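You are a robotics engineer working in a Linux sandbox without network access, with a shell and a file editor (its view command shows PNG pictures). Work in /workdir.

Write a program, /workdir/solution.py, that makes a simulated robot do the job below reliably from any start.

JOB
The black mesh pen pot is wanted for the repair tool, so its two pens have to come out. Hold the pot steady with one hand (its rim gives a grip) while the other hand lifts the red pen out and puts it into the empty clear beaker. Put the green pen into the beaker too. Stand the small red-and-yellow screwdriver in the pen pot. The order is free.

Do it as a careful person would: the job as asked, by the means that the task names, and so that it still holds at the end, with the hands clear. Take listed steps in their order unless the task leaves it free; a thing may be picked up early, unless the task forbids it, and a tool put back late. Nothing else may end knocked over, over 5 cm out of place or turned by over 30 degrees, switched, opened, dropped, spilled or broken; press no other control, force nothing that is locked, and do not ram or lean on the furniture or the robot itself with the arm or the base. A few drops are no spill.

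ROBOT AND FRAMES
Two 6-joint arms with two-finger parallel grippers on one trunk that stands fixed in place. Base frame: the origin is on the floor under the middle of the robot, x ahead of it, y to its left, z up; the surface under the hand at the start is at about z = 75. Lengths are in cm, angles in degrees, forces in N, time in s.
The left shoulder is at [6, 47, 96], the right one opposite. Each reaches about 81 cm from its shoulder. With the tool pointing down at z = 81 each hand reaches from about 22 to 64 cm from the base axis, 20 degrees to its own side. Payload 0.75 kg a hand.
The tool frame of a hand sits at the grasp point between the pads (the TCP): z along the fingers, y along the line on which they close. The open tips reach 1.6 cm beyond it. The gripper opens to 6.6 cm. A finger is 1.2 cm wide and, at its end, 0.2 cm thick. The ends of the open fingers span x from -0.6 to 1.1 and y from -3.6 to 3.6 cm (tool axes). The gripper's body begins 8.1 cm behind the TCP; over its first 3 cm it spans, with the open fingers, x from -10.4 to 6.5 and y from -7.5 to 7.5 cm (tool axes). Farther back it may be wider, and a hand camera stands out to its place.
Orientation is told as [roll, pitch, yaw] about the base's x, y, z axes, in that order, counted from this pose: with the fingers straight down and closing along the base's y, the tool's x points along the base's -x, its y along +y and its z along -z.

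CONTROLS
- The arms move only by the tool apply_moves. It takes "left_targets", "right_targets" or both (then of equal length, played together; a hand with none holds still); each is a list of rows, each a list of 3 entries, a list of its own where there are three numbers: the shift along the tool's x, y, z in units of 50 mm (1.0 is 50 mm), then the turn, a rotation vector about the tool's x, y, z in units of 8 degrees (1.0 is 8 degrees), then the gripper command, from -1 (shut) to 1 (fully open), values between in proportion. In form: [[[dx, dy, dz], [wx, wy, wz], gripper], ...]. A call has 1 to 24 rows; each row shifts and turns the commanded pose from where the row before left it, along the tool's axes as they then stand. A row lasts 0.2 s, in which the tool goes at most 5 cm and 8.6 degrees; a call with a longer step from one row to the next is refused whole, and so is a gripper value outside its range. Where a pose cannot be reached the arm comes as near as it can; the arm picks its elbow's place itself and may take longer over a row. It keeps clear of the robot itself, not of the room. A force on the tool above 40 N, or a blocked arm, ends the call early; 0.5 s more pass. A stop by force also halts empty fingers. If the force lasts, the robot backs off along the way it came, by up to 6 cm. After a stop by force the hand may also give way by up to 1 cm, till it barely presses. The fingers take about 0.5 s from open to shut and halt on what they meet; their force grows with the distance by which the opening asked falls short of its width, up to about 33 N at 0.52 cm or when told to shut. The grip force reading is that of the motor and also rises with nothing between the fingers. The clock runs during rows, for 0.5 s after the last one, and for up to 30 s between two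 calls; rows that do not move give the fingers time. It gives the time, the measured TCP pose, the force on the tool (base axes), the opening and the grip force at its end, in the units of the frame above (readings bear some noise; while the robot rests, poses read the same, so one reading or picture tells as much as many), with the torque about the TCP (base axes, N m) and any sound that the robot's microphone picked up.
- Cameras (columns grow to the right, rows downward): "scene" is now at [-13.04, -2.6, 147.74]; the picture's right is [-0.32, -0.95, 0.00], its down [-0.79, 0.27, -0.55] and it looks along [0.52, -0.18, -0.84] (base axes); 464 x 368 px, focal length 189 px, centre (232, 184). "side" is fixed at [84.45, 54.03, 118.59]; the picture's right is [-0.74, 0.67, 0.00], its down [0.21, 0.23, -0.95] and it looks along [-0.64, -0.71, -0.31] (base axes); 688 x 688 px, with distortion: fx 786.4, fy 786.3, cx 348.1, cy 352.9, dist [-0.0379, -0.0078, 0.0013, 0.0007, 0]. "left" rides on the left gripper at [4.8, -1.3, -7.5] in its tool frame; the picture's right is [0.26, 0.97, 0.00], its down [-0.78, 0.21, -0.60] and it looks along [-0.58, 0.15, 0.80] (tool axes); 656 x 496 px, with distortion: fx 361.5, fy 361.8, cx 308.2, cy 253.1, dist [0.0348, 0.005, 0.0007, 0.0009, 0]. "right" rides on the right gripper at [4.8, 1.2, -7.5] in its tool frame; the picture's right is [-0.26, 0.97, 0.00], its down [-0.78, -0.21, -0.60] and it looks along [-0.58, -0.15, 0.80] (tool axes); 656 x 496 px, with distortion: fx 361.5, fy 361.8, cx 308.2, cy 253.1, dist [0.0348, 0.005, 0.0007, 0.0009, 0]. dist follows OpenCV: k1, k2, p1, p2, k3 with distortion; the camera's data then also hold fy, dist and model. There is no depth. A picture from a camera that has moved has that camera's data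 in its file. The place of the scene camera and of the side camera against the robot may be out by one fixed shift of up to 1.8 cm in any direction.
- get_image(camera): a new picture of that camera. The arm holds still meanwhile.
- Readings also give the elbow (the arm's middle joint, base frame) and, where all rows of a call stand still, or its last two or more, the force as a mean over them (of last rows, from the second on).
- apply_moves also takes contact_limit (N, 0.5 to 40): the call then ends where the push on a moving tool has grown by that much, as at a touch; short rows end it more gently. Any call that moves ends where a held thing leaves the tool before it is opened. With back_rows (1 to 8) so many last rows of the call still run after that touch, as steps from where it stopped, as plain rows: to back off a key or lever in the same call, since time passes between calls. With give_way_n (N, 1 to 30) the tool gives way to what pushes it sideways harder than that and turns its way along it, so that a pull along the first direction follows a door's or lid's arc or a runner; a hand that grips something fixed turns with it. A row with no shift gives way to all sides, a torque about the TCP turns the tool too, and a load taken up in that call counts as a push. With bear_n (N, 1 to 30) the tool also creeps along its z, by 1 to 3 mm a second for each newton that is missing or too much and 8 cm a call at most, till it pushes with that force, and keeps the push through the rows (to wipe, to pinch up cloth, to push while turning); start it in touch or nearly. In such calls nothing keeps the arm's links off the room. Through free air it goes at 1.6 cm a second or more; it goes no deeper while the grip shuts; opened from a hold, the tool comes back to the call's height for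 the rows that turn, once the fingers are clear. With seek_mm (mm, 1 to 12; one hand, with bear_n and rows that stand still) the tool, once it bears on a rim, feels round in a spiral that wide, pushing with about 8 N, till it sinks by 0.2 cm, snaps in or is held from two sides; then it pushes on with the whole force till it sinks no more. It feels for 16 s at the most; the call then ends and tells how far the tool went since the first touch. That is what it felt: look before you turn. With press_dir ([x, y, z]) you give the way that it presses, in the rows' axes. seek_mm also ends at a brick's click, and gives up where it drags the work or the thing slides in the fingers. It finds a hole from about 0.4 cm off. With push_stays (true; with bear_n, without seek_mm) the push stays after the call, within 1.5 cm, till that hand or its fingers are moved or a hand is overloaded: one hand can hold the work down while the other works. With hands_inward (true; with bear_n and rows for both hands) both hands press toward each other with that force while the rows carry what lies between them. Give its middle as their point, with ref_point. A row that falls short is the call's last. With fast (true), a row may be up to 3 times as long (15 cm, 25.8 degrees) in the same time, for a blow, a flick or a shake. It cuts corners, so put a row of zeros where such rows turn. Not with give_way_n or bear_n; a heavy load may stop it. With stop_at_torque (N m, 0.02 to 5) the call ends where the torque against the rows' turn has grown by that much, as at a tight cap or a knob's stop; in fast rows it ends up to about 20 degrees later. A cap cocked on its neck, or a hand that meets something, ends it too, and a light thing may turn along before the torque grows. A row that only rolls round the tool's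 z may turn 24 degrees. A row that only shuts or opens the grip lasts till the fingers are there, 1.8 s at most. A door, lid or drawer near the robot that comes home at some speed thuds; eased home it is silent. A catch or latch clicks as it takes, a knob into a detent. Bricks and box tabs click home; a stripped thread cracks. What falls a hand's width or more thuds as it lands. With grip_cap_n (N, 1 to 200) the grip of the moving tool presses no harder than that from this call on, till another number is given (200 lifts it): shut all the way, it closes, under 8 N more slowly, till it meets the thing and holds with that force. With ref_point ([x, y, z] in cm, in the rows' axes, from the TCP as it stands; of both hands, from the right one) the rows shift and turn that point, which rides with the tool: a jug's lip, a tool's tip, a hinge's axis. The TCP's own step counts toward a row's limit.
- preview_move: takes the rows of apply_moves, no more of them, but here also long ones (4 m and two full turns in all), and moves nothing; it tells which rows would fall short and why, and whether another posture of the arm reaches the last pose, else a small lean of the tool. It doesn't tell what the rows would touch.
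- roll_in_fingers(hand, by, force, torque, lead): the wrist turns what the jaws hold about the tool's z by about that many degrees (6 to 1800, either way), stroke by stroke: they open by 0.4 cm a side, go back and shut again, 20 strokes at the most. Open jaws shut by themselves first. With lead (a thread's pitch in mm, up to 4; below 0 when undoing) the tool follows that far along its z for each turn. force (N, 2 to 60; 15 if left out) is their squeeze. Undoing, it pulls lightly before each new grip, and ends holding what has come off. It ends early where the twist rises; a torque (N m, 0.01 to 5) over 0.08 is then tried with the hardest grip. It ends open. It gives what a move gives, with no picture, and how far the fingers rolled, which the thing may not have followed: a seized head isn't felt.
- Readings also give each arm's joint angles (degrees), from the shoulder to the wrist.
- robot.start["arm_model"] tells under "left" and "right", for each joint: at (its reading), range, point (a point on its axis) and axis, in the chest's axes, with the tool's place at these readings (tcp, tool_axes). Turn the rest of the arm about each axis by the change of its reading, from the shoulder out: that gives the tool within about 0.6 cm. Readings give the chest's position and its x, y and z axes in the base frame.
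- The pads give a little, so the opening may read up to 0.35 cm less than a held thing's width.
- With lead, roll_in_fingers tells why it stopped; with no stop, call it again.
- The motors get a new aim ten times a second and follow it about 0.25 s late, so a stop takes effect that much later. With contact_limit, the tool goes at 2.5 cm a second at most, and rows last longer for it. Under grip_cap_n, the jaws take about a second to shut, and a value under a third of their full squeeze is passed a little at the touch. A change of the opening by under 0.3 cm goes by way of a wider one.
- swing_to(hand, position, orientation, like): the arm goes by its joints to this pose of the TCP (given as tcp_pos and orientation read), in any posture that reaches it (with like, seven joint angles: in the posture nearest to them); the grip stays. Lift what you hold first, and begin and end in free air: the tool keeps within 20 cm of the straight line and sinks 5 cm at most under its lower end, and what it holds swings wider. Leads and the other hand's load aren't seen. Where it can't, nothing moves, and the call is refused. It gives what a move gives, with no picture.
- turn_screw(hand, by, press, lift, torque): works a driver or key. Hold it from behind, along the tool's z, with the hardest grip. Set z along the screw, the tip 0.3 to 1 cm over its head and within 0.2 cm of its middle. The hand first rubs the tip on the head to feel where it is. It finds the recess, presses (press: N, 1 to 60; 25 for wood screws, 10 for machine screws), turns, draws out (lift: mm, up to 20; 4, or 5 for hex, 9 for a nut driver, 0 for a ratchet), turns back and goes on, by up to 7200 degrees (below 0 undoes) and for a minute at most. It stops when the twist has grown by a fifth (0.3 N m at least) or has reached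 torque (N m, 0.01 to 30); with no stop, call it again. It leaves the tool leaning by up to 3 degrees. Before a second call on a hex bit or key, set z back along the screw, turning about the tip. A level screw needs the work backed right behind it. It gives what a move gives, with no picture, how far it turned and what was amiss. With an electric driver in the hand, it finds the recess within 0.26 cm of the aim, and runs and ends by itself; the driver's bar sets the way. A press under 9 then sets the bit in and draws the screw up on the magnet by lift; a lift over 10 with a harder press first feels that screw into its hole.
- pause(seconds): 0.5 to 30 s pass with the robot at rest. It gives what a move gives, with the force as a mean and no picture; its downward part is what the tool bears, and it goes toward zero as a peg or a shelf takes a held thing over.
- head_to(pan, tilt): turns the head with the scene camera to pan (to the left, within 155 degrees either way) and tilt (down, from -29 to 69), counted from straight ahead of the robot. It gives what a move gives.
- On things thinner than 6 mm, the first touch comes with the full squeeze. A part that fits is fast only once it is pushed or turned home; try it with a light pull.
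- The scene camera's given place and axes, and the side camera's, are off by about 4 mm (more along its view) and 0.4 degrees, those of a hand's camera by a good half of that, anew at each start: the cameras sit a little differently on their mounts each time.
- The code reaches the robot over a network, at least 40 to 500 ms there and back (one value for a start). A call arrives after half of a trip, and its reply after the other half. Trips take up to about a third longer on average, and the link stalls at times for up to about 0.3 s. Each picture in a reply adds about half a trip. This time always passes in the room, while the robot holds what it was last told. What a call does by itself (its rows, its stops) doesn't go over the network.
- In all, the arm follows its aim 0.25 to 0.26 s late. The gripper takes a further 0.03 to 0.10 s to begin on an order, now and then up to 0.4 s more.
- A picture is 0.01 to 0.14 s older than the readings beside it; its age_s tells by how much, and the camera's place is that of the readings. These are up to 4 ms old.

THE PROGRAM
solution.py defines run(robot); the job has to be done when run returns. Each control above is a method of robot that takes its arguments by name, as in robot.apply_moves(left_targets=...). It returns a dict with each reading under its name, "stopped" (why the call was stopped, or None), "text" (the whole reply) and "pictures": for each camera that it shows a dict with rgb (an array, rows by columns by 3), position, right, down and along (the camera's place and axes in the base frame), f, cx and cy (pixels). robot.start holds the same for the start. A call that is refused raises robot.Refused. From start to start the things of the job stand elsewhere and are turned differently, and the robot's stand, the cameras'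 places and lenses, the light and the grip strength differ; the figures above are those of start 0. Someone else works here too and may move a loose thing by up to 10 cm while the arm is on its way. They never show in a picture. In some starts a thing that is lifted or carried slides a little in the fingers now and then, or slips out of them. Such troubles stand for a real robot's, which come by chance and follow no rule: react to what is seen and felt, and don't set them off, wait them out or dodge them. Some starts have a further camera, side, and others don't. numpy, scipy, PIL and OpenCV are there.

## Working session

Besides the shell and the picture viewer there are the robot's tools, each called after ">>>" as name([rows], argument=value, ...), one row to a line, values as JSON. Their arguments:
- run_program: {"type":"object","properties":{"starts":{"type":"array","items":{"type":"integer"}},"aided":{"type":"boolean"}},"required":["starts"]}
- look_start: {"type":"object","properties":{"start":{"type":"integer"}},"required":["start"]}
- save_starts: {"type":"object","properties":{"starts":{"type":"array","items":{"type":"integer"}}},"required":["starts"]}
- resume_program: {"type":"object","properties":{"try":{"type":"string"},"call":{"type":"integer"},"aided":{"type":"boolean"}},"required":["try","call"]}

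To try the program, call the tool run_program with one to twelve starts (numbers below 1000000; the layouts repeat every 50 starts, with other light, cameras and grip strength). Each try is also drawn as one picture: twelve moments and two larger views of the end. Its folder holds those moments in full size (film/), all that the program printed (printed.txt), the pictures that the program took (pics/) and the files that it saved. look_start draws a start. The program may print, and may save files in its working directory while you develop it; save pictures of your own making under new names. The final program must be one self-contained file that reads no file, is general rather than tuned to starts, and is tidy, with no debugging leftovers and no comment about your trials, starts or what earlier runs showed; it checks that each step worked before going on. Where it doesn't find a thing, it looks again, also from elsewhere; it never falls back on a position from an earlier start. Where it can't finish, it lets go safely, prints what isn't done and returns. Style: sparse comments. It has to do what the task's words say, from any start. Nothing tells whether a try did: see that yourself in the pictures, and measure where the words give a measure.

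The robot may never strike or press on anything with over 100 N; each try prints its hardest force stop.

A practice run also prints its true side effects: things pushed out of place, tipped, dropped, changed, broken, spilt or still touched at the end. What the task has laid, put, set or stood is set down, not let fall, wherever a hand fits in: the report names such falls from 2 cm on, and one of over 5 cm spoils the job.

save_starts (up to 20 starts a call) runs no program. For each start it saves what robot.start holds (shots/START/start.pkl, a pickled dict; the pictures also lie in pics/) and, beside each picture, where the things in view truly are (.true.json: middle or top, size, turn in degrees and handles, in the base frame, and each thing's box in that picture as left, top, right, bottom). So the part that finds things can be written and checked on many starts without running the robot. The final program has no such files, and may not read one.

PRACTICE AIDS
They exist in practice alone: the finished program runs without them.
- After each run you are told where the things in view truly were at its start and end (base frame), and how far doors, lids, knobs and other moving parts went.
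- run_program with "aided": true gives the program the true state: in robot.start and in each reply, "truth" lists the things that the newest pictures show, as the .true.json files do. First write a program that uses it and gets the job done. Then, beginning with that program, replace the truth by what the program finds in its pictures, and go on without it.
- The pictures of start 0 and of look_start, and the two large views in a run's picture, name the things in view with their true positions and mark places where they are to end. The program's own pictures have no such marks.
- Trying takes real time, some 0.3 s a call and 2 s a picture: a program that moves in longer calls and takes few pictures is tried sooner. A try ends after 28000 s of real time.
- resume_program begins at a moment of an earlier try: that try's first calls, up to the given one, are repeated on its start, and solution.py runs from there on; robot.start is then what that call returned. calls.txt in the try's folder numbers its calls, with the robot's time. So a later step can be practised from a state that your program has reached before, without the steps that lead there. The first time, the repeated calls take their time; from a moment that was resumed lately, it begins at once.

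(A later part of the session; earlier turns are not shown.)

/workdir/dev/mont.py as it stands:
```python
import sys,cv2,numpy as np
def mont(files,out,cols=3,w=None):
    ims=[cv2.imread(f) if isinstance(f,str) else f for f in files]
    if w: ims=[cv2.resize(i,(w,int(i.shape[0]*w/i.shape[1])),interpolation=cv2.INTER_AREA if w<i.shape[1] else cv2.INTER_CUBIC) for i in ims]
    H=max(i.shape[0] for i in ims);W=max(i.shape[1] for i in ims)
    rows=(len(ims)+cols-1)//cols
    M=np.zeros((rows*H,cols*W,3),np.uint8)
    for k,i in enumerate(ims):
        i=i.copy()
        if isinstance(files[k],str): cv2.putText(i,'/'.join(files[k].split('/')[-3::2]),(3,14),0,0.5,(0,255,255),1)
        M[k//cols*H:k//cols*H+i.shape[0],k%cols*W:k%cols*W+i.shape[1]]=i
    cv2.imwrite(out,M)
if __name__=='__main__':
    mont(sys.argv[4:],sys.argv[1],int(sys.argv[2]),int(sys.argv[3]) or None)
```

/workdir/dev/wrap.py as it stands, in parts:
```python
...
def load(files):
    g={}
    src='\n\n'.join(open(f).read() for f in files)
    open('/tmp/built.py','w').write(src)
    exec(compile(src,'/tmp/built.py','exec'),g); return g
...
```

>>> run_program(starts=[400,401,402,403,404,405,406,407,408,409])

```text
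start 400: the program ran to its end; ended at 361 s after 190 calls; force stops 0; side effects: none; picture: runs/069_start400/film.png
truly, at the start (base frame, cm): pen pot middle [23.3, -1.8, 79.9], turned 169.0 degrees; pen middle [22.7, -0.8, 81.4], turned 169.0 degrees; beaker top [33.5, 9.8, 75.4], turned 55.0 degrees; pen middle [22.4, -2.6, 81.4], turned 166.0 degrees; red screwdriver middle [53.1, -12.2, 75.7], turned -151.0 degrees; pen pot top [23.3, -1.8, 75.4], turned 169.0 degrees; lab beaker middle [33.4, 9.6, 79.7], turned 55.0 degrees; thumb stick middle [42.6, -2.0, 78.2], turned to -0.0 degrees (shut 0.0, open 20.0); thumb stick middle [48.7, 1.1, 78.3], turned to -0.0 degrees (shut 0.0, open 20.0); opened gamepad middle [46.6, -1.7, 76.6], turned -90.0 degrees; pair of tweezers middle [43.2, -19.9, 75.5], turned -134.0 degrees; ribbon cable middle [45.4, -4.3, 77.7], turned to 0.1 degrees (shut 0.0, open 50.0); tweezer leg middle [42.8, -21.1, 75.5], turned to -0.0 degrees (shut 0.0, open 4.0); ribbon loop middle [47.1, -5.3, 78.1], turned to -0.0 degrees (shut 0.0, open 50.0); worn battery pack middle [41.8, -4.4, 75.3], turned -34.0 degrees; flex contact pad middle [49.6, -7.7, 78.3], turned to 1.5 degrees (shut 0.0, open 50.0)
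truly, at the end (base frame, cm): pen pot middle [23.4, -1.0, 79.9], turned 168.0 degrees; pen middle [31.8, 10.9, 82.2], turned 151.0 degrees; beaker top [33.5, 9.8, 75.4], turned 55.0 degrees; pen middle [33.2, 10.8, 81.5], turned 139.0 degrees; red screwdriver middle [22.9, -1.3, 80.1], turned 118.0 degrees; pen pot top [23.4, -1.0, 75.4], turned 168.0 degrees; iron's power key middle [42.8, 41.6, 77.2], slid to -0.0 (shut 0.0, open 0.2); cordless soldering iron middle [42.8, 41.7, 76.2], turned -90.0 degrees; soldering tray middle [46.5, 41.0, 75.7], turned -90.0 degrees; tweezer leg middle [42.8, -21.1, 75.5], turned to -0.0 degrees (shut 0.0, open 4.0); green circuit board middle [49.2, 36.0, 75.6], turned -90.0 degrees; pair of tweezers middle [43.2, -19.9, 75.5], turned -134.0 degrees; inner frame middle [49.3, -19.3, 75.7], turned -123.0 degrees; test key middle [58.7, -47.4, 76.8], slid to -0.0 (shut 0.0, open 0.2); lab beaker middle [33.4, 9.6, 79.7], turned 55.0 degrees; red circuit board middle [41.5, -57.0, 75.3], turned -90.0 degrees
truly, parts that move: thumb stick turns from 0 (shut) to 20 (open) degrees: -0 at the start, -0 to -0 on the way, -0 at the end; thumb stick turns from 0 (shut) to 20 (open) degrees: -0 at the start, -0 to -0 on the way, -0 at the end; ribbon cable turns from 0 (shut) to 50 (open) degrees: 0.1 at the start, 0.1 to 0.1 on the way, 0.1 at the end; tweezer leg turns from 0 (shut) to 4 (open) degrees: -0 at the start, -0 to -0 on the way, -0 at the end; ribbon loop turns from 0 (shut) to 50 (open) degrees: -0 at the start, -0 to -0 on the way, -0 at the end; flex contact pad turns from 0 (shut) to 50 (open) degrees: 1.5 at the start, 1.5 to 1.5 on the way, 1.5 at the end; flex tail turns from 0 (shut) to 50 (open) degrees: -0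 at the start, -0 to -0 on the way, -0 at the end; swivel cap turns from 0 (shut) to 360 (open) degrees: -0 at the start, -0 to 0.4 on the way, 0.2 at the end
Setback: something is in the way of the left hand.
Setback: something is in the way of the left hand.
Done: both pens are in the beaker and the screwdriver stands in the pen pot.

start 401: the program ran to its end; ended at 357 s after 154 calls; force stops 0; side effects: none; picture: runs/069_start401/film.png
truly, at the start (base frame, cm): pen pot middle [29.0, 2.4, 79.9], turned 70.0 degrees; pen middle [30.1, 2.8, 81.4], turned 71.0 degrees; beaker top [33.0, 25.7, 75.4], turned 29.0 degrees; pen middle [28.3, 3.4, 81.4], turned 67.0 degrees; red screwdriver middle [53.1, -12.2, 75.7], turned -151.0 degrees; pen pot top [29.0, 2.4, 75.4], turned 70.0 degrees; thumb stick middle [42.6, -2.0, 78.2], turned to -0.0 degrees (shut 0.0, open 20.0); lab beaker middle [32.8, 25.6, 79.7], turned 29.0 degrees; ribbon cable middle [45.4, -4.3, 77.7], turned to 0.1 degrees (shut 0.0, open 50.0); ribbon loop middle [47.1, -5.3, 78.1], turned to -0.0 degrees (shut 0.0, open 50.0); flex contact pad middle [49.6, -7.7, 78.3], turned to 1.5 degrees (shut 0.0, open 50.0); worn battery pack middle [41.8, -4.4, 75.3], turned -34.0 degrees; pair of tweezers middle [43.2, -19.9, 75.5], turned -134.0 degrees; tweezer leg middle [42.8, -21.1, 75.5], turned to -0.0 degrees (shut 0.0, open 4.0); swivel cap middle [47.9, -15.1, 75.8], turned to -0.0 degrees (shut 0.0, open 360.0); thumb stick middle [48.7, 1.1, 78.3], turned to -0.0 degrees (shut 0.0, open 20.0)
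truly, at the end (base frame, cm): pen pot middle [28.8, 3.1, 79.9], turned 78.0 degrees; pen middle [34.3, 26.6, 81.8], turned 25.0 degrees; beaker top [33.0, 25.7, 75.4], turned 29.0 degrees; pen middle [32.3, 26.2, 81.6], turned 115.0 degrees; red screwdriver middle [29.3, 3.2, 80.1], turned 107.0 degrees; pen pot top [28.8, 3.1, 75.4], turned 78.0 degrees; lab beaker middle [32.8, 25.6, 79.7], turned 29.0 degrees; iron's power key middle [42.8, 41.6, 77.2], slid to -0.0 (shut 0.0, open 0.2); cordless soldering iron middle [42.8, 41.7, 76.2], turned -90.0 degrees; soldering tray middle [46.5, 41.0, 75.7], turned -90.0 degrees; green circuit board middle [49.2, 36.0, 75.6], turned -90.0 degrees; tweezer leg middle [42.8, -21.1, 75.5], turned to -0.0 degrees (shut 0.0, open 4.0); pair of tweezers middle [43.2, -19.9, 75.5], turned -134.0 degrees; swivel cap middle [28.5, 6.0, 85.2], turned to -0.5 degrees (shut 0.0, open 360.0); inner frame middle [49.3, -19.3, 75.7], turned -123.0 degrees; blue circuit board middle [58.5, 39.0, 75.3], turned -90.0 degrees
truly, parts that move: thumb stick turns from 0 (shut) to 20 (open) degrees: -0 at the start, -0 to -0 on the way, -0 at the end; ribbon cable turns from 0 (shut) to 50 (open) degrees: 0.1 at the start, 0.1 to 0.1 on the way, 0.1 at the end; ribbon loop turns from 0 (shut) to 50 (open) degrees: -0 at the start, -0 to -0 on the way, -0 at the end; flex contact pad turns from 0 (shut) to 50 (open) degrees: 1.5 at the start, 1.5 to 1.5 on the way, 1.5 at the end; tweezer leg turns from 0 (shut) to 4 (open) degrees: -0 at the start, -0 to -0 on the way, -0 at the end; swivel cap turns from 0 (shut) to 360 (open) degrees: -0 at the start, -0.5 to 0.7 on the way, -0.5 at the end; thumb stick turns from 0 (shut) to 20 (open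) degrees: -0 at the start, -0 to -0 on the way, -0 at the end; iron's power key slides from 0 (shut) to 2 (open) mm: -0 at the start, -0 to -0 on the way, -0 at the end
Done: both pens are in the beaker and the screwdriver stands in the pen pot.

start 402: the program ran to its end; ended at 324 s after 174 calls; force stops 0; side effects: none; picture: runs/069_start402/film.png
truly, at the start (base frame, cm): pen pot middle [26.9, -8.3, 79.9], turned 139.0 degrees; pen middle [26.9, -7.2, 81.4], turned 139.0 degrees; beaker top [31.4, 7.1, 75.4], turned -82.0 degrees; pen middle [25.7, -8.6, 81.4], turned 136.0 degrees; red screwdriver middle [58.1, -17.2, 75.7], turned -151.0 degrees; pen pot top [26.9, -8.3, 75.4], turned 139.0 degrees; lab beaker middle [31.4, 7.3, 79.7], turned -82.0 degrees; thumb stick middle [47.6, -7.0, 78.2], turned to -0.0 degrees (shut 0.0, open 20.0); thumb stick middle [53.7, -3.9, 78.3], turned to -0.0 degrees (shut 0.0, open 20.0); ribbon cable middle [50.4, -9.3, 77.7], turned to 0.1 degrees (shut 0.0, open 50.0); worn battery pack middle [46.8, -9.4, 75.3], turned -34.0 degrees; opened gamepad middle [51.6, -6.7, 76.6], turned -90.0 degrees; pair of tweezers middle [48.2, -24.9, 75.5], turned -134.0 degrees; ribbon loop middle [52.1, -10.3, 78.1], turned to -0.0 degrees (shut 0.0, open 50.0); tweezer leg middle [47.8, -26.1, 75.5], turned to -0.0 degrees (shut 0.0, open 4.0); flex tail middle [57.3, -7.4, 78.4], turned to -0.0 degrees (shut 0.0, open 50.0)
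truly, at the end (base frame, cm): pen pot middle [26.3, -7.9, 79.9], turned 145.0 degrees; pen middle [30.1, 7.5, 81.9], turned 162.0 degrees; pen middle [30.1, 8.7, 82.1], turned 168.0 degrees; red screwdriver middle [25.8, -6.6, 80.5], turned 117.0 degrees; pen pot top [26.3, -7.9, 75.4], turned 145.0 degrees; cordless soldering iron middle [47.8, 36.7, 76.2], turned -90.0 degrees; pair of tweezers middle [48.2, -24.9, 75.5], turned -134.0 degrees; tweezer leg middle [47.8, -26.1, 75.5], turned to -0.0 degrees (shut 0.0, open 4.0); soldering tray middle [51.5, 36.0, 75.7], turned -90.0 degrees; green circuit board middle [54.2, 31.0, 75.6], turned -90.0 degrees; inner frame middle [54.3, -24.3, 75.7], turned -123.0 degrees; swivel cap middle [24.8, -4.7, 86.0], turned to 0.0 degrees (shut 0.0, open 360.0); kitchen scale tare button middle [47.4, 56.5, 76.9], slid to -0.0 (shut 0.0, open 0.2); flex contact pad middle [54.6, -12.7, 78.3], turned to 1.5 degrees (shut 0.0, open 50.0); lab beaker middle [31.4, 7.3, 79.7], turned -82.0 degrees; ribbon loop middle [52.1, -10.3, 78.1], turned to -0.0 degrees (shut 0.0, open 50.0)
truly, parts that move: thumb stick turns from 0 (shut) to 20 (open) degrees: -0 at the start, -0 to -0 on the way, -0 at the end; thumb stick turns from 0 (shut) to 20 (open) degrees: -0 at the start, -0 to -0 on the way, -0 at the end; ribbon cable turns from 0 (shut) to 50 (open) degrees: 0.1 at the start, 0.1 to 0.1 on the way, 0.1 at the end; ribbon loop turns from 0 (shut) to 50 (open) degrees: -0 at the start, -0 to -0 on the way, -0 at the end; tweezer leg turns from 0 (shut) to 4 (open) degrees: -0 at the start, -0 to -0 on the way, -0 at the end; flex tail turns from 0 (shut) to 50 (open) degrees: -0 at the start, -0 to -0 on the way, -0 at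 the end; swivel cap turns from 0 (shut) to 360 (open) degrees: -0 at the start, -0 to -0 on the way, 0 at the end; iron's power key slides from 0 (shut) to 2 (open) mm: -0 at the start, -0 to -0 on the way, -0 at the end
Setback: the fingers missed the red pen.
Setback: the beaker is not under the hand.
Done: both pens are in the beaker and the screwdriver stands in the pen pot.

start 403: the program ran to its end; ended at 387 s after 194 calls; force stops 0; side effects: none; picture: runs/069_start403/film.png
truly, at the start (base frame, cm): pen pot middle [25.4, -11.0, 79.9], turned 116.0 degrees; pen middle [25.8, -10.0, 81.4], turned 117.0 degrees; beaker top [34.0, 25.3, 75.4], turned 177.0 degrees; pen middle [24.2, -10.8, 81.4], turned 113.0 degrees; red screwdriver middle [53.1, -12.2, 75.7], turned -151.0 degrees; pen pot top [25.4, -11.0, 75.4], turned 116.0 degrees; thumb stick middle [42.6, -2.0, 78.2], turned to -0.0 degrees (shut 0.0, open 20.0); lab beaker middle [34.2, 25.3, 79.7], turned 177.0 degrees; thumb stick middle [48.7, 1.1, 78.3], turned to -0.0 degrees (shut 0.0, open 20.0); ribbon cable middle [45.4, -4.3, 77.7], turned to 0.1 degrees (shut 0.0, open 50.0); opened gamepad middle [46.6, -1.7, 76.6], turned -90.0 degrees; ribbon loop middle [47.1, -5.3, 78.1], turned to -0.0 degrees (shut 0.0, open 50.0); worn battery pack middle [41.8, -4.4, 75.3], turned -34.0 degrees; flex tail middle [52.3, -2.4, 78.4], turned to -0.0 degrees (shut 0.0, open 50.0); key board middle [50.6, -4.1, 77.2], turned -90.0 degrees; flex contact pad middle [49.6, -7.7, 78.3], turned to 1.5 degrees (shut 0.0, open 50.0)
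truly, at the end (base frame, cm): pen pot middle [25.1, -11.1, 79.9], turned 117.0 degrees; pen middle [34.2, 23.4, 82.3], turned -87.0 degrees; beaker top [34.0, 25.3, 75.4], turned 177.0 degrees; pen middle [33.1, 25.5, 81.5], turned -168.0 degrees; red screwdriver middle [24.8, -10.9, 80.2], turned 143.0 degrees; pen pot top [25.1, -11.1, 75.4], turned 117.0 degrees; lab beaker middle [34.2, 25.3, 79.7], turned 177.0 degrees; iron's power key middle [42.8, 41.6, 77.2], slid to -0.0 (shut 0.0, open 0.2); cordless soldering iron middle [42.8, 41.7, 76.2], turned -90.0 degrees; soldering tray middle [46.5, 41.0, 75.7], turned -90.0 degrees; green circuit board middle [49.2, 36.0, 75.6], turned -90.0 degrees; tweezer leg middle [42.8, -21.1, 75.5], turned to -0.0 degrees (shut 0.0, open 4.0); pair of tweezers middle [43.2, -19.9, 75.5], turned -134.0 degrees; swivel cap middle [22.6, -9.2, 85.4], turned to -0.1 degrees (shut 0.0, open 360.0); inner frame middle [49.3, -19.3, 75.7], turned -123.0 degrees; test key middle [58.7, -47.4, 76.8], slid to -0.0 (shut 0.0, open 0.2)
truly, parts that move: thumb stick turns from 0 (shut) to 20 (open) degrees: -0 at the start, -0 to -0 on the way, -0 at the end; thumb stick turns from 0 (shut) to 20 (open) degrees: -0 at the start, -0 to -0 on the way, -0 at the end; ribbon cable turns from 0 (shut) to 50 (open) degrees: 0.1 at the start, 0.1 to 0.1 on the way, 0.1 at the end; ribbon loop turns from 0 (shut) to 50 (open) degrees: -0 at the start, -0 to -0 on the way, -0 at the end; flex tail turns from 0 (shut) to 50 (open) degrees: -0 at the start, -0 to -0 on the way, -0 at the end; flex contact pad turns from 0 (shut) to 50 (open) degrees: 1.5 at the start, 1.5 to 1.5 on the way, 1.5 at the end; tweezer leg turns from 0 (shut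) to 4 (open) degrees: -0 at the start, -0 to -0 on the way, -0 at the end; flex cable turns from 0 (shut) to 50 (open) degrees: -0 at the start, -0 to -0 on the way, -0 at the end
Setback: the green pen hung by its point.
Done: both pens are in the beaker and the screwdriver stands in the pen pot.

start 404: the program ran to its end; ended at 449 s after 245 calls; force stops 0; side effects: none; picture: runs/069_start404/film.png
truly, at the start (base frame, cm): pen pot middle [26.8, -6.3, 79.9], turned -83.0 degrees; pen middle [26.1, -7.1, 81.4], turned -82.0 degrees; beaker top [30.6, 15.4, 75.4], turned -26.0 degrees; pen middle [27.9, -6.9, 81.4], turned -86.0 degrees; red screwdriver middle [53.1, -12.2, 75.7], turned -151.0 degrees; pen pot top [26.8, -6.3, 75.4], turned -83.0 degrees; lab beaker middle [30.4, 15.5, 79.7], turned -26.0 degrees; thumb stick middle [42.6, -2.0, 78.2], turned to -0.0 degrees (shut 0.0, open 20.0); thumb stick middle [48.7, 1.1, 78.3], turned to -0.0 degrees (shut 0.0, open 20.0); ribbon cable middle [45.4, -4.3, 77.7], turned to 0.1 degrees (shut 0.0, open 50.0); opened gamepad middle [46.6, -1.6, 76.6], turned -90.0 degrees; ribbon loop middle [47.1, -5.3, 78.1], turned to -0.0 degrees (shut 0.0, open 50.0); worn battery pack middle [41.8, -4.4, 75.3], turned -34.0 degrees; flex tail middle [52.3, -2.4, 78.4], turned to -0.0 degrees (shut 0.0, open 50.0); pair of tweezers middle [43.2, -19.9, 75.5], turned -134.0 degrees; tweezer leg middle [42.8, -21.1, 75.5], turned to -0.0 degrees (shut 0.0, open 4.0)
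truly, at the end (base frame, cm): pen pot middle [27.2, -6.6, 79.9], turned -76.0 degrees; pen middle [31.1, 14.7, 81.5], turned -74.0 degrees; beaker top [30.6, 15.4, 75.4], turned -26.0 degrees; pen middle [29.5, 14.2, 82.0], turned -85.0 degrees; red screwdriver middle [27.4, -7.3, 79.9], turned 139.0 degrees; pen pot top [27.2, -6.6, 75.4], turned -76.0 degrees; cordless soldering iron middle [42.8, 41.7, 76.2], turned -90.0 degrees; soldering tray middle [46.5, 41.0, 75.7], turned -90.0 degrees; green circuit board middle [49.2, 36.0, 75.6], turned -90.0 degrees; tweezer leg middle [42.8, -21.1, 75.5], turned to -0.0 degrees (shut 0.0, open 4.0); pair of tweezers middle [43.2, -19.9, 75.5], turned -134.0 degrees; lab beaker middle [30.4, 15.5, 79.7], turned -26.0 degrees; inner frame middle [49.3, -19.3, 75.7], turned -123.0 degrees; swivel cap middle [24.9, -5.1, 84.7], turned to 0.2 degrees (shut 0.0, open 360.0); test key middle [58.7, -47.4, 76.8], slid to -0.0 (shut 0.0, open 0.2); red circuit board middle [41.5, -57.0, 75.3], turned -90.0 degrees
truly, parts that move: thumb stick turns from 0 (shut) to 20 (open) degrees: -0 at the start, -0 to -0 on the way, -0 at the end; thumb stick turns from 0 (shut) to 20 (open) degrees: -0 at the start, -0 to -0 on the way, -0 at the end; ribbon cable turns from 0 (shut) to 50 (open) degrees: 0.1 at the start, 0.1 to 0.1 on the way, 0.1 at the end; ribbon loop turns from 0 (shut) to 50 (open) degrees: -0 at the start, -0 to -0 on the way, -0 at the end; flex tail turns from 0 (shut) to 50 (open) degrees: -0 at the start, -0 to -0 on the way, -0 at the end; tweezer leg turns from 0 (shut) to 4 (open) degrees: -0 at the start, -0 to -0 on the way, -0 at the end; flex contact pad turns from 0 (shut) to 50 (open) degrees: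 1.5 at the start, 1.5 to 1.5 on the way, 1.5 at the end; iron's power key slides from 0 (shut) to 2 (open) mm: -0 at the start, -0 to -0 on the way, -0 at the end
Setback: the green pen came along.
Setback: the red pen came along.
Setback: the pen pot is not under the hand.
Done: both pens are in the beaker and the screwdriver stands in the pen pot.

start 405: the program ran to its end; ended at 318 s after 161 calls; force stops 0; side effects: none; picture: runs/069_start405/film.png
truly, at the start (base frame, cm): pen pot middle [29.5, -9.6, 79.9], turned 17.0 degrees; pen middle [30.5, -10.2, 81.4], turned 17.0 degrees; beaker top [37.6, 17.2, 75.4], turned 92.0 degrees; pen middle [29.9, -8.5, 81.4], turned 14.0 degrees; red screwdriver middle [58.1, -12.2, 75.7], turned -151.0 degrees; pen pot top [29.5, -9.6, 75.4], turned 17.0 degrees; lab beaker middle [37.6, 17.0, 79.7], turned 92.0 degrees; thumb stick middle [47.6, -2.0, 78.2], turned to -0.0 degrees (shut 0.0, open 20.0); pair of tweezers middle [48.2, -19.9, 75.5], turned -134.0 degrees; tweezer leg middle [47.8, -21.1, 75.5], turned to -0.0 degrees (shut 0.0, open 4.0); thumb stick middle [53.7, 1.1, 78.3], turned to -0.0 degrees (shut 0.0, open 20.0); ribbon cable middle [50.4, -4.3, 77.7], turned to 0.1 degrees (shut 0.0, open 50.0); swivel cap middle [52.9, -15.1, 75.8], turned to -0.0 degrees (shut 0.0, open 360.0); opened gamepad middle [51.6, -1.7, 76.6], turned -90.0 degrees; worn battery pack middle [46.8, -4.4, 75.3], turned -34.0 degrees; ribbon loop middle [52.1, -5.3, 78.1], turned to -0.0 degrees (shut 0.0, open 50.0)
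truly, at the end (base frame, cm): pen pot middle [29.6, -9.8, 79.9], turned 18.0 degrees; pen middle [37.6, 14.9, 82.1], turned -82.0 degrees; beaker top [37.6, 17.2, 75.4], turned 92.0 degrees; pen middle [36.8, 16.3, 81.8], turned -135.0 degrees; red screwdriver middle [30.0, -9.4, 79.8], turned -162.0 degrees; pen pot top [29.6, -9.8, 75.4], turned 18.0 degrees; iron's power key middle [47.8, 41.6, 77.2], slid to -0.0 (shut 0.0, open 0.2); lab beaker middle [37.6, 17.0, 79.7], turned 92.0 degrees; cordless soldering iron middle [47.8, 41.7, 76.2], turned -90.0 degrees; swivel cap middle [26.9, -10.5, 84.7], turned to 0.7 degrees (shut 0.0, open 360.0); soldering tray middle [51.5, 41.0, 75.7], turned -90.0 degrees; green circuit board middle [54.2, 36.0, 75.6], turned -90.0 degrees; tweezer leg middle [47.8, -21.1, 75.5], turned to -0.0 degrees (shut 0.0, open 4.0); pair of tweezers middle [48.2, -19.9, 75.5], turned -134.0 degrees; inner frame middle [54.3, -19.3, 75.7], turned -123.0 degrees; red circuit board middle [46.5, -57.0, 75.3], turned -90.0 degrees
truly, parts that move: thumb stick turns from 0 (shut) to 20 (open) degrees: -0 at the start, -0 to -0 on the way, -0 at the end; tweezer leg turns from 0 (shut) to 4 (open) degrees: -0 at the start, -0 to -0 on the way, -0 at the end; thumb stick turns from 0 (shut) to 20 (open) degrees: -0 at the start, -0 to -0 on the way, -0 at the end; ribbon cable turns from 0 (shut) to 50 (open) degrees: 0.1 at the start, 0.1 to 0.1 on the way, 0.1 at the end; swivel cap turns from 0 (shut) to 360 (open) degrees: -0 at the start, -0 to 0.7 on the way, 0.7 at the end; ribbon loop turns from 0 (shut) to 50 (open) degrees: -0 at the start, -0 to -0 on the way, -0 at the end; flex tail turns from 0 (shut) to 50 (open) degrees: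 -0 at the start, -0 to -0 on the way, -0 at the end; flex contact pad turns from 0 (shut) to 50 (open) degrees: 1.5 at the start, 1.5 to 1.5 on the way, 1.5 at the end
Done: both pens are in the beaker and the screwdriver stands in the pen pot.

start 406: the program ran to its end; ended at 303 s after 163 calls; force stops 0; side effects: none; picture: runs/069_start406/film.png
truly, at the start (base frame, cm): pen pot middle [27.6, -15.7, 79.9], turned 72.0 degrees; pen middle [28.6, -15.3, 81.4], turned 72.0 degrees; beaker top [25.1, 6.0, 75.4], turned 100.0 degrees; pen middle [26.9, -14.7, 81.4], turned 68.0 degrees; red screwdriver middle [53.1, -12.2, 75.7], turned -151.0 degrees; pen pot top [27.6, -15.7, 75.4], turned 72.0 degrees; lab beaker middle [25.1, 5.8, 79.7], turned 100.0 degrees; thumb stick middle [42.6, -2.0, 78.2], turned to -0.0 degrees (shut 0.0, open 20.0); ribbon cable middle [45.4, -4.3, 77.7], turned to 0.1 degrees (shut 0.0, open 50.0); worn battery pack middle [41.8, -4.4, 75.3], turned -34.0 degrees; ribbon loop middle [47.1, -5.3, 78.1], turned to -0.0 degrees (shut 0.0, open 50.0); thumb stick middle [48.7, 1.1, 78.3], turned to -0.0 degrees (shut 0.0, open 20.0); opened gamepad middle [46.6, -1.6, 76.6], turned -90.0 degrees; flex contact pad middle [49.6, -7.6, 78.3], turned to 1.5 degrees (shut 0.0, open 50.0); flex tail middle [52.3, -2.4, 78.4], turned to -0.0 degrees (shut 0.0, open 50.0); key board middle [50.6, -4.1, 77.2], turned -90.0 degrees
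truly, at the end (base frame, cm): pen pot middle [27.1, -15.5, 79.9], turned 76.0 degrees; pen middle [26.2, 4.9, 81.9], turned -52.0 degrees; beaker top [25.1, 6.0, 75.4], turned 100.0 degrees; pen middle [25.1, 4.0, 82.3], turned -121.0 degrees; red screwdriver middle [26.2, -15.2, 80.3], turned 125.0 degrees; pen pot top [27.1, -15.5, 75.4], turned 76.0 degrees; iron's power key middle [42.8, 41.6, 77.2], slid to -0.0 (shut 0.0, open 0.2); swivel cap middle [24.6, -13.1, 85.6], turned to -0.3 degrees (shut 0.0, open 360.0); cordless soldering iron middle [42.8, 41.7, 76.2], turned -90.0 degrees; soldering tray middle [46.5, 41.0, 75.7], turned -90.0 degrees; green circuit board middle [49.2, 36.0, 75.6], turned -90.0 degrees; tweezer leg middle [42.8, -21.1, 75.5], turned to -0.0 degrees (shut 0.0, open 4.0); pair of tweezers middle [43.2, -19.9, 75.5], turned -134.0 degrees; inner frame middle [49.3, -19.3, 75.7], turned -123.0 degrees; blue circuit board middle [58.5, 39.0, 75.3], turned -90.0 degrees; test key middle [58.7, -47.4, 76.8], slid to -0.0 (shut 0.0, open 0.2)
truly, parts that move: thumb stick turns from 0 (shut) to 20 (open) degrees: -0 at the start, -0 to -0 on the way, -0 at the end; ribbon cable turns from 0 (shut) to 50 (open) degrees: 0.1 at the start, 0.1 to 0.1 on the way, 0.1 at the end; ribbon loop turns from 0 (shut) to 50 (open) degrees: -0 at the start, -0 to -0 on the way, -0 at the end; thumb stick turns from 0 (shut) to 20 (open) degrees: -0 at the start, -0 to -0 on the way, -0 at the end; flex contact pad turns from 0 (shut) to 50 (open) degrees: 1.5 at the start, 1.5 to 1.5 on the way, 1.5 at the end; flex tail turns from 0 (shut) to 50 (open) degrees: -0 at the start, -0 to -0 on the way, -0 at the end; tweezer leg turns from 0 (shut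) to 4 (open) degrees: -0 at the start, -0 to -0 on the way, -0 at the end; iron's power key slides from 0 (shut) to 2 (open) mm: -0 at the start, -0 to -0 on the way, -0 at the end
Done: both pens are in the beaker and the screwdriver stands in the pen pot.

start 407: the program ran to its end; ended at 325 s after 165 calls; force stops 0; side effects: none; picture: runs/069_start407/film.png
truly, at the start (base frame, cm): pen pot middle [28.4, -13.5, 79.9], turned -70.0 degrees; pen middle [27.9, -14.5, 81.4], turned -69.0 degrees; beaker top [23.5, 18.3, 75.4], turned 48.0 degrees; pen middle [29.6, -13.8, 81.4], turned -73.0 degrees; red screwdriver middle [53.1, -12.2, 75.7], turned -151.0 degrees; pen pot top [28.4, -13.5, 75.4], turned -70.0 degrees; lab beaker middle [23.4, 18.2, 79.7], turned 48.0 degrees; thumb stick middle [42.6, -2.0, 78.2], turned to -0.0 degrees (shut 0.0, open 20.0); pair of tweezers middle [43.2, -19.9, 75.5], turned -134.0 degrees; tweezer leg middle [42.8, -21.1, 75.5], turned to -0.0 degrees (shut 0.0, open 4.0); ribbon cable middle [45.4, -4.3, 77.7], turned to 0.1 degrees (shut 0.0, open 50.0); thumb stick middle [48.7, 1.1, 78.3], turned to -0.0 degrees (shut 0.0, open 20.0); inner frame middle [49.3, -19.3, 75.7], turned -123.0 degrees; swivel cap middle [47.9, -15.1, 75.8], turned to -0.0 degrees (shut 0.0, open 360.0); worn battery pack middle [41.8, -4.4, 75.3], turned -34.0 degrees; ribbon loop middle [47.1, -5.3, 78.1], turned to -0.0 degrees (shut 0.0, open 50.0)
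truly, at the end (base frame, cm): pen pot middle [28.8, -13.8, 79.9], turned -64.0 degrees; pen middle [24.1, 16.6, 82.0], turned -81.0 degrees; beaker top [23.5, 18.3, 75.4], turned 48.0 degrees; pen middle [22.4, 17.7, 81.6], turned -105.0 degrees; red screwdriver middle [28.2, -13.4, 80.2], turned 151.0 degrees; pen pot top [28.8, -13.8, 75.4], turned -64.0 degrees; cordless soldering iron middle [42.8, 41.7, 76.2], turned -90.0 degrees; swivel cap middle [25.9, -12.1, 85.5], turned to -0.4 degrees (shut 0.0, open 360.0); soldering tray middle [46.5, 41.0, 75.7], turned -90.0 degrees; green circuit board middle [49.2, 36.0, 75.6], turned -90.0 degrees; tweezer leg middle [42.8, -21.1, 75.5], turned to -0.0 degrees (shut 0.0, open 4.0); pair of tweezers middle [43.2, -19.9, 75.5], turned -134.0 degrees; lab beaker middle [23.4, 18.2, 79.7], turned 48.0 degrees; inner frame middle [49.3, -19.3, 75.7], turned -123.0 degrees; test key middle [58.7, -47.4, 76.8], slid to -0.0 (shut 0.0, open 0.2); blue circuit board middle [58.5, 39.0, 75.3], turned -90.0 degrees
truly, parts that move: thumb stick turns from 0 (shut) to 20 (open) degrees: -0 at the start, -0 to -0 on the way, -0 at the end; tweezer leg turns from 0 (shut) to 4 (open) degrees: -0 at the start, -0 to -0 on the way, -0 at the end; ribbon cable turns from 0 (shut) to 50 (open) degrees: 0.1 at the start, 0.1 to 0.1 on the way, 0.1 at the end; thumb stick turns from 0 (shut) to 20 (open) degrees: -0 at the start, -0 to -0 on the way, -0 at the end; swivel cap turns from 0 (shut) to 360 (open) degrees: -0 at the start, -0.4 to -0 on the way, -0.4 at the end; ribbon loop turns from 0 (shut) to 50 (open) degrees: -0 at the start, -0 to -0 on the way, -0 at the end; flex tail turns from 0 (shut) to 50 (open) degrees: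 -0 at the start, -0 to -0 on the way, -0 at the end; flex contact pad turns from 0 (shut) to 50 (open) degrees: 1.5 at the start, 1.5 to 1.5 on the way, 1.5 at the end
Done: both pens are in the beaker and the screwdriver stands in the pen pot.

start 408: the program ran to its end; ended at 352 s after 173 calls; force stops 0; side effects: none; picture: runs/069_start408/film.png
truly, at the start (base frame, cm): pen pot middle [24.5, -5.3, 79.9], turned -62.0 degrees; pen middle [24.1, -6.4, 81.4], turned -61.0 degrees; beaker top [37.9, 13.0, 75.4], turned 30.0 degrees; pen middle [25.7, -5.4, 81.4], turned -65.0 degrees; red screwdriver middle [58.1, -7.2, 75.7], turned -151.0 degrees; pen pot top [24.5, -5.3, 75.4], turned -62.0 degrees; lab beaker middle [37.7, 12.9, 79.7], turned 30.0 degrees; thumb stick middle [47.6, 3.0, 78.2], turned to -0.0 degrees (shut 0.0, open 20.0); ribbon cable middle [50.4, 0.7, 77.7], turned to 0.1 degrees (shut 0.0, open 50.0); thumb stick middle [53.7, 6.1, 78.3], turned to -0.0 degrees (shut 0.0, open 20.0); worn battery pack middle [46.8, 0.6, 75.3], turned -34.0 degrees; opened gamepad middle [51.6, 3.3, 76.6], turned -90.0 degrees; ribbon loop middle [52.1, -0.3, 78.1], turned to -0.0 degrees (shut 0.0, open 50.0); flex tail middle [57.3, 2.6, 78.4], turned to -0.0 degrees (shut 0.0, open 50.0); flex contact pad middle [54.6, -2.7, 78.3], turned to 1.5 degrees (shut 0.0, open 50.0); key board middle [55.6, 0.9, 77.2], turned -90.0 degrees
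truly, at the end (base frame, cm): pen pot middle [24.9, -5.7, 79.9], turned -56.0 degrees; pen middle [38.4, 12.0, 81.5], turned -103.0 degrees; beaker top [37.9, 13.0, 75.4], turned 30.0 degrees; pen middle [36.3, 12.0, 82.0], turned -152.0 degrees; red screwdriver middle [24.8, -5.4, 80.0], turned -157.0 degrees; pen pot top [24.9, -5.7, 75.4], turned -56.0 degrees; iron's power key middle [47.8, 46.6, 77.2], slid to -0.0 (shut 0.0, open 0.2); cordless soldering iron middle [47.8, 46.7, 76.2], turned -90.0 degrees; lab beaker middle [37.7, 12.9, 79.7], turned 30.0 degrees; green circuit board middle [54.2, 41.0, 75.6], turned -90.0 degrees; soldering tray middle [51.5, 46.0, 75.7], turned -90.0 degrees; red circuit board middle [46.5, -52.0, 75.3], turned -90.0 degrees; swivel cap middle [22.2, -6.6, 85.2], turned to -1.0 degrees (shut 0.0, open 360.0); tweezer leg middle [47.8, -16.1, 75.5], turned to -0.0 degrees (shut 0.0, open 4.0); pair of tweezers middle [48.2, -14.9, 75.5], turned -134.0 degrees; test key middle [63.7, -42.4, 76.8], slid to -0.0 (shut 0.0, open 0.2)
truly, parts that move: thumb stick turns from 0 (shut) to 20 (open) degrees: -0 at the start, -0 to -0 on the way, -0 at the end; ribbon cable turns from 0 (shut) to 50 (open) degrees: 0.1 at the start, 0.1 to 0.1 on the way, 0.1 at the end; thumb stick turns from 0 (shut) to 20 (open) degrees: -0 at the start, -0 to -0 on the way, -0 at the end; ribbon loop turns from 0 (shut) to 50 (open) degrees: -0 at the start, -0 to -0 on the way, -0 at the end; flex tail turns from 0 (shut) to 50 (open) degrees: -0 at the start, -0 to -0 on the way, -0 at the end; flex contact pad turns from 0 (shut) to 50 (open) degrees: 1.5 at the start, 1.5 to 1.5 on the way, 1.5 at the end; tweezer leg turns from 0 (shut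) to 4 (open) degrees: -0 at the start, -0 to -0 on the way, -0 at the end; iron's power key slides from 0 (shut) to 2 (open) mm: -0 at the start, -0 to -0 on the way, -0 at the end
Setback: the fingers missed the red pen.
Setback: the pen pot is not under the hand.
Done: both pens are in the beaker and the screwdriver stands in the pen pot.

start 409: the program ran to its end; ended at 771 s after 394 calls; force stops 0; side effects: trigger right tipped; tweezers tipped; tweezers was pushed out of place; trigger right was pushed out of place; picture: runs/069_start409/film.png
truly, at the start (base frame, cm): pen pot middle [29.5, -0.6, 79.9], turned 153.0 degrees; pen middle [29.2, 0.5, 81.4], turned 154.0 degrees; beaker top [31.5, 14.1, 75.4], turned 92.0 degrees; pen middle [28.4, -1.2, 81.4], turned 150.0 degrees; red screwdriver middle [53.1, -12.2, 75.7], turned -151.0 degrees; pen pot top [29.5, -0.6, 75.4], turned 153.0 degrees; lab beaker middle [31.5, 13.9, 79.7], turned 92.0 degrees; thumb stick middle [42.6, -2.0, 78.2], turned to -0.0 degrees (shut 0.0, open 20.0); ribbon cable middle [45.4, -4.3, 77.7], turned to 0.1 degrees (shut 0.0, open 50.0); ribbon loop middle [47.1, -5.3, 78.1], turned to -0.0 degrees (shut 0.0, open 50.0); worn battery pack middle [41.8, -4.4, 75.3], turned -34.0 degrees; flex contact pad middle [49.6, -7.7, 78.3], turned to 1.5 degrees (shut 0.0, open 50.0); pair of tweezers middle [43.2, -19.9, 75.5], turned -134.0 degrees; tweezer leg middle [42.8, -21.1, 75.5], turned to -0.0 degrees (shut 0.0, open 4.0); thumb stick middle [48.7, 1.1, 78.3], turned to -0.0 degrees (shut 0.0, open 20.0); swivel cap middle [47.9, -15.1, 75.8], turned to -0.0 degrees (shut 0.0, open 360.0)
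truly, at the end (base frame, cm): pen pot middle [29.6, -0.4, 79.9], turned 154.0 degrees; pen middle [29.3, 14.2, 82.3], turned -170.0 degrees; beaker top [31.5, 14.1, 75.4], turned 92.0 degrees; pen middle [31.8, 13.2, 81.5], turned -96.0 degrees; red screwdriver middle [29.2, 0.4, 80.2], turned 127.0 degrees; pen pot top [29.6, -0.4, 75.4], turned 154.0 degrees; iron's power key middle [42.8, 41.6, 77.2], slid to -0.0 (shut 0.0, open 0.2); cordless soldering iron middle [42.8, 41.7, 76.2], turned -90.0 degrees; soldering tray middle [46.5, 41.0, 75.7], turned -90.0 degrees; green circuit board middle [49.2, 36.0, 75.6], turned -90.0 degrees; tweezer leg middle [42.5, -20.7, 75.7], turned to -0.0 degrees (shut 0.0, open 4.0); pair of tweezers middle [43.4, -19.9, 75.1], turned -138.0 degrees; lab beaker middle [31.5, 13.9, 79.7], turned 92.0 degrees; inner frame middle [49.3, -19.3, 75.7], turned -123.0 degrees; blue circuit board middle [58.5, 39.0, 75.3], turned -90.0 degrees; test key middle [58.7, -47.4, 76.8], slid to -0.0 (shut 0.0, open 0.2)
truly, parts that move: thumb stick turns from 0 (shut) to 20 (open) degrees: -0 at the start, -0 to -0 on the way, -0 at the end; ribbon cable turns from 0 (shut) to 50 (open) degrees: 0.1 at the start, 0.1 to 0.1 on the way, 0.1 at the end; ribbon loop turns from 0 (shut) to 50 (open) degrees: -0 at the start, -0 to -0 on the way, -0 at the end; flex contact pad turns from 0 (shut) to 50 (open) degrees: 1.5 at the start, 1.5 to 1.9 on the way, 1.9 at the end; tweezer leg turns from 0 (shut) to 4 (open) degrees: -0 at the start, -0 to -0 on the way, -0 at the end; thumb stick turns from 0 (shut) to 20 (open) degrees: -0 at the start, -0 to -0 on the way, -0 at the end; swivel cap turns from 0 (shut) to 360 (open) degrees: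 -0 at the start, -0 to 13.4 on the way, 3.3 at the end; flex tail turns from 0 (shut) to 50 (open) degrees: -0 at the start, -0 to -0 on the way, -0 at the end
Setback: the green pen came along.
Setback: something is in the way of the left hand.
Setback: the fingers missed the red pen.
Setback: the right arm stopped: stopped in row 8 (right hand): the held thing left the tool; the commanded pose is now the measured one.
Setback: the screwdriver is not in the fingers.
Setback: the right arm stopped: stopped in row 13 (right hand): the held thing left the tool; the commanded pose is now the measured one.
Setback: the screwdriver is not in the fingers.
Setback: no free pose over the pen pot.
Setback: the right arm stopped: stopped in row 17 (right hand): the held thing left the tool; the commanded pose is now the measured one.
Setback: the screwdriver is not in the fingers.
Done: both pens are in the beaker and the screwdriver stands in the pen pot.
```

View /workdir/runs/069_start409/film.png

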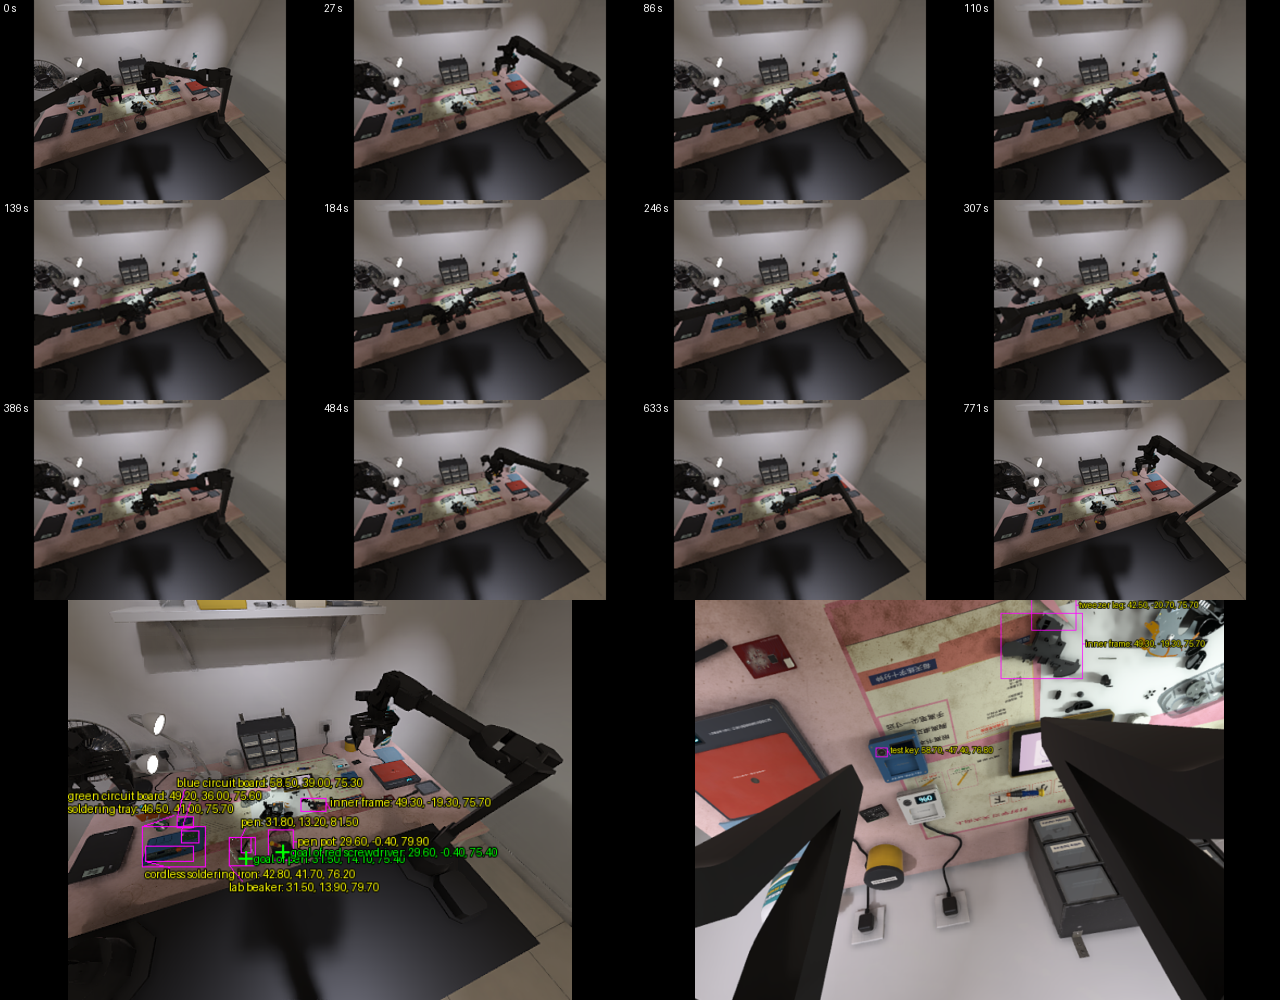

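```bash
cd /workdir/runs/069_start409; ls; ls pics | wc -l; grep -n "left the tool" calls.txt | cut -c1-200; sed -n '195,200p' calls.txt | cut -c1-250; ls pics | tail -80 | tr '\n' ' '
```

```text
calls.txt
film
film.png
pics
printed.txt
solution.py
232
195 381.9 s apply_moves
196 382.1 s get_image
197 385.6 s apply_moves
198 385.8 s get_image
199 391.5 s apply_moves
200 391.6 s get_image
292_right.json 292_right.png 295_right.json 295_right.png 298_right.json 298_right.png 300_right.json 300_right.png 302_right.json 302_right.png 304_right.json 304_right.png 307_right.json 307_right.png 321_right.json 321_right.png 335_right.json 335_right.png 337_right.json 337_right.png 339_right.json 339_right.png 343_left.json 343_left.png 347_left.json 347_left.png 349_left.json 349_left.png 352_right.json 352_right.png 354_right.json 354_right.png 356_right.json 356_right.png 358_right.json 358_right.png 360_right.json 360_right.png 362_right.json 362_right.png 367_right.json 367_right.png 377_right.json 377_right.png 379_right.json 379_right.png 381_right.json 381_right.png 385_right.json 385_right.png 388_left.json 388_left.png 390_left.json 390_left.png 392_left.json 392_left.png 396_right.json 396_right.png 398_right.json 398_right.png 401_right.json 401_right.png 403_right.json 403_right.png 405_right.json 405_right.png 407_right.json 407_right.png 410_right.json 410_right.png 419_right.json 419_right.png 421_right.json 421_right.png 423_right.json 423_right.png 429_right.json 429_right.png 439_right.json 439_right.png 
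```

```bash
cd /workdir/runs/069_start409; ls pics/*right.png | awk -F'[/_]' '$2>205{printf "%s ",$2}'; echo; python - <<'E'
import json,glob,numpy as np
fs=[]
for f in sorted(glob.glob('pics/*_right.json')):
    n=int(f[5:8])
    if n<205: continue
    j=json.load(open(f)); p=np.array(j['position']); a=np.array(j['along'])-0.3*np.array(j['down']); g=p+a*(75-p[2])/a[2]
    print(n,p.round(1),g.round(0)[:2],end=' | ')
E
```

```text
206 208 210 212 215 227 229 232 234 245 247 251 253 255 257 259 262 272 274 276 278 280 292 295 298 300 302 304 307 321 335 337 339 352 354 356 358 360 362 367 377 379 381 385 396 398 401 403 405 407 410 419 421 423 429 439 
206 [ 49.3 -16.5  89.8] [ 50. -15.] | 208 [ 49.5 -16.7  90.1] [ 50. -15.] | 210 [ 50.8 -15.6  86.6] [ 51. -14.] | 212 [ 51.  -15.7  86.6] [ 51. -14.] | 215 [ 51.1 -15.7  86.5] [ 52. -14.] | 227 [ 50.5 -16.   92.4] [ 52. -14.] | 229 [ 29.3  -1.9 101. ] [29.  2.] | 232 [ 34.9  -7.3 100.3] [28.  2.] | 234 [ 25.7 -13.4  96.7] [33.  6.] | 245 [ 36.8 -19.7 104.6] [ 53. -11.] | 247 [ 39.5 -18.7  94.7] [ 49. -12.] | 251 [ 48.4 -14.8  90.1] [ 48. -14.] | 253 [ 47.9 -15.5  89.9] [ 48. -14.] | 255 [ 47.8 -15.5  90. ] [ 49. -14.] | 257 [ 49.  -14.9  86.5] [ 49. -14.] | 259 [ 49.4 -14.6  86.9] [ 49. -14.] | 262 [ 49.3 -14.9  86.1] [ 49. -14.] | 272 [ 49.  -15.   92.8] [ 49. -13.] | 274 [ 45.6 -14.   97.1] [39. -5.] | 276 [ 32.6  -2.2 100.8] [29. -0.] | 278 [23.6  3.  99.9] [33. -2.] | 280 [19.9 -9.1 98.1] [35.  2.] | 292 [ 33.4 -19.6 106.1] [ 45. -13.] | 295 [ 35.  -17.3  94.5] [ 45. -12.] | 298 [ 46.3 -12.2  88.3] [41. -9.] | 300 [ 46.  -12.3  89.8] [41. -9.] | 302 [ 45.7 -12.2  89.4] [41. -9.] | 304 [ 46.  -11.7  86.4] [43. -9.] | 307 [ 46.2 -11.7  85.6] [42. -9.] | 321 [ 46.5 -12.9  91.5] [41. -9.] | 335 [ 32.9  -2.6 101.8] [30. -2.]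 | 337 [ 24.5   4.2 100.3] [33. -6.] | 339 [19.2 -6.5 98.2] [34.  1.] | 352 [ 38.6 -25.7 106. ] [ 51. -16.] | 354 [ 38.2 -20.1  94.3] [ 44. -10.] | 356 [34.  -6.6 86.5] [ 44. -10.] | 358 [34.9 -8.3 86.8] [ 44. -11.] | 360 [35.  -8.5 86.6] [ 44. -11.] | 362 [36. -8. 83.] [ 42. -10.] | 367 [36.  -8.2 82.5] [ 42. -10.] | 377 [35.9 -8.5 88.5] [ 47. -12.] | 379 [ 28.1   0.4 101.7] [32. -3.] | 381 [ 36.9  -4.8 100.4] [29.  1.] | 385 [ 23.3 -10.2  98.1] [34.  3.] | 396 [ 35.  -21.1 106.3] [ 47. -11.] | 398 [ 36.6 -18.2  95. ] [ 44. -12.] | 401 [34.3 -7.  86.4] [ 44. -10.] | 403 [34.8 -7.7 86.8] [ 44. -11.] | 405 [34.8 -7.7 86.7] [ 44. -11.] | 407 [36.  -7.5 83.2] [ 43. -10.] | 410 [36.1 -7.7 82.2] [ 42. -10.] | 419 [36.  -7.7 89. ] [ 48. -11.] | 421 [ 33.3  -7.3 107.5] [34. -1.] | 423 [ 3.140e+01 -1.000e-01  1.059e+02] [18. 12.] | 429 [32.6 -1.4 97.1] [22.  7.] | 439 [ 31.4  -3.9 102.9] [30.  1.] | 
```

```bash
cd /workdir/runs/069_start409/pics; python /workdir/dev/mont.py /tmp/m.png 4 490 200_right.png 227_right.png 247_right.png 272_right.png 274_right.png 295_right.png 307_right.png 321_right.png 354_right.png 367_right.png 398_right.png 419_right.png
```

```text
(no output)
```

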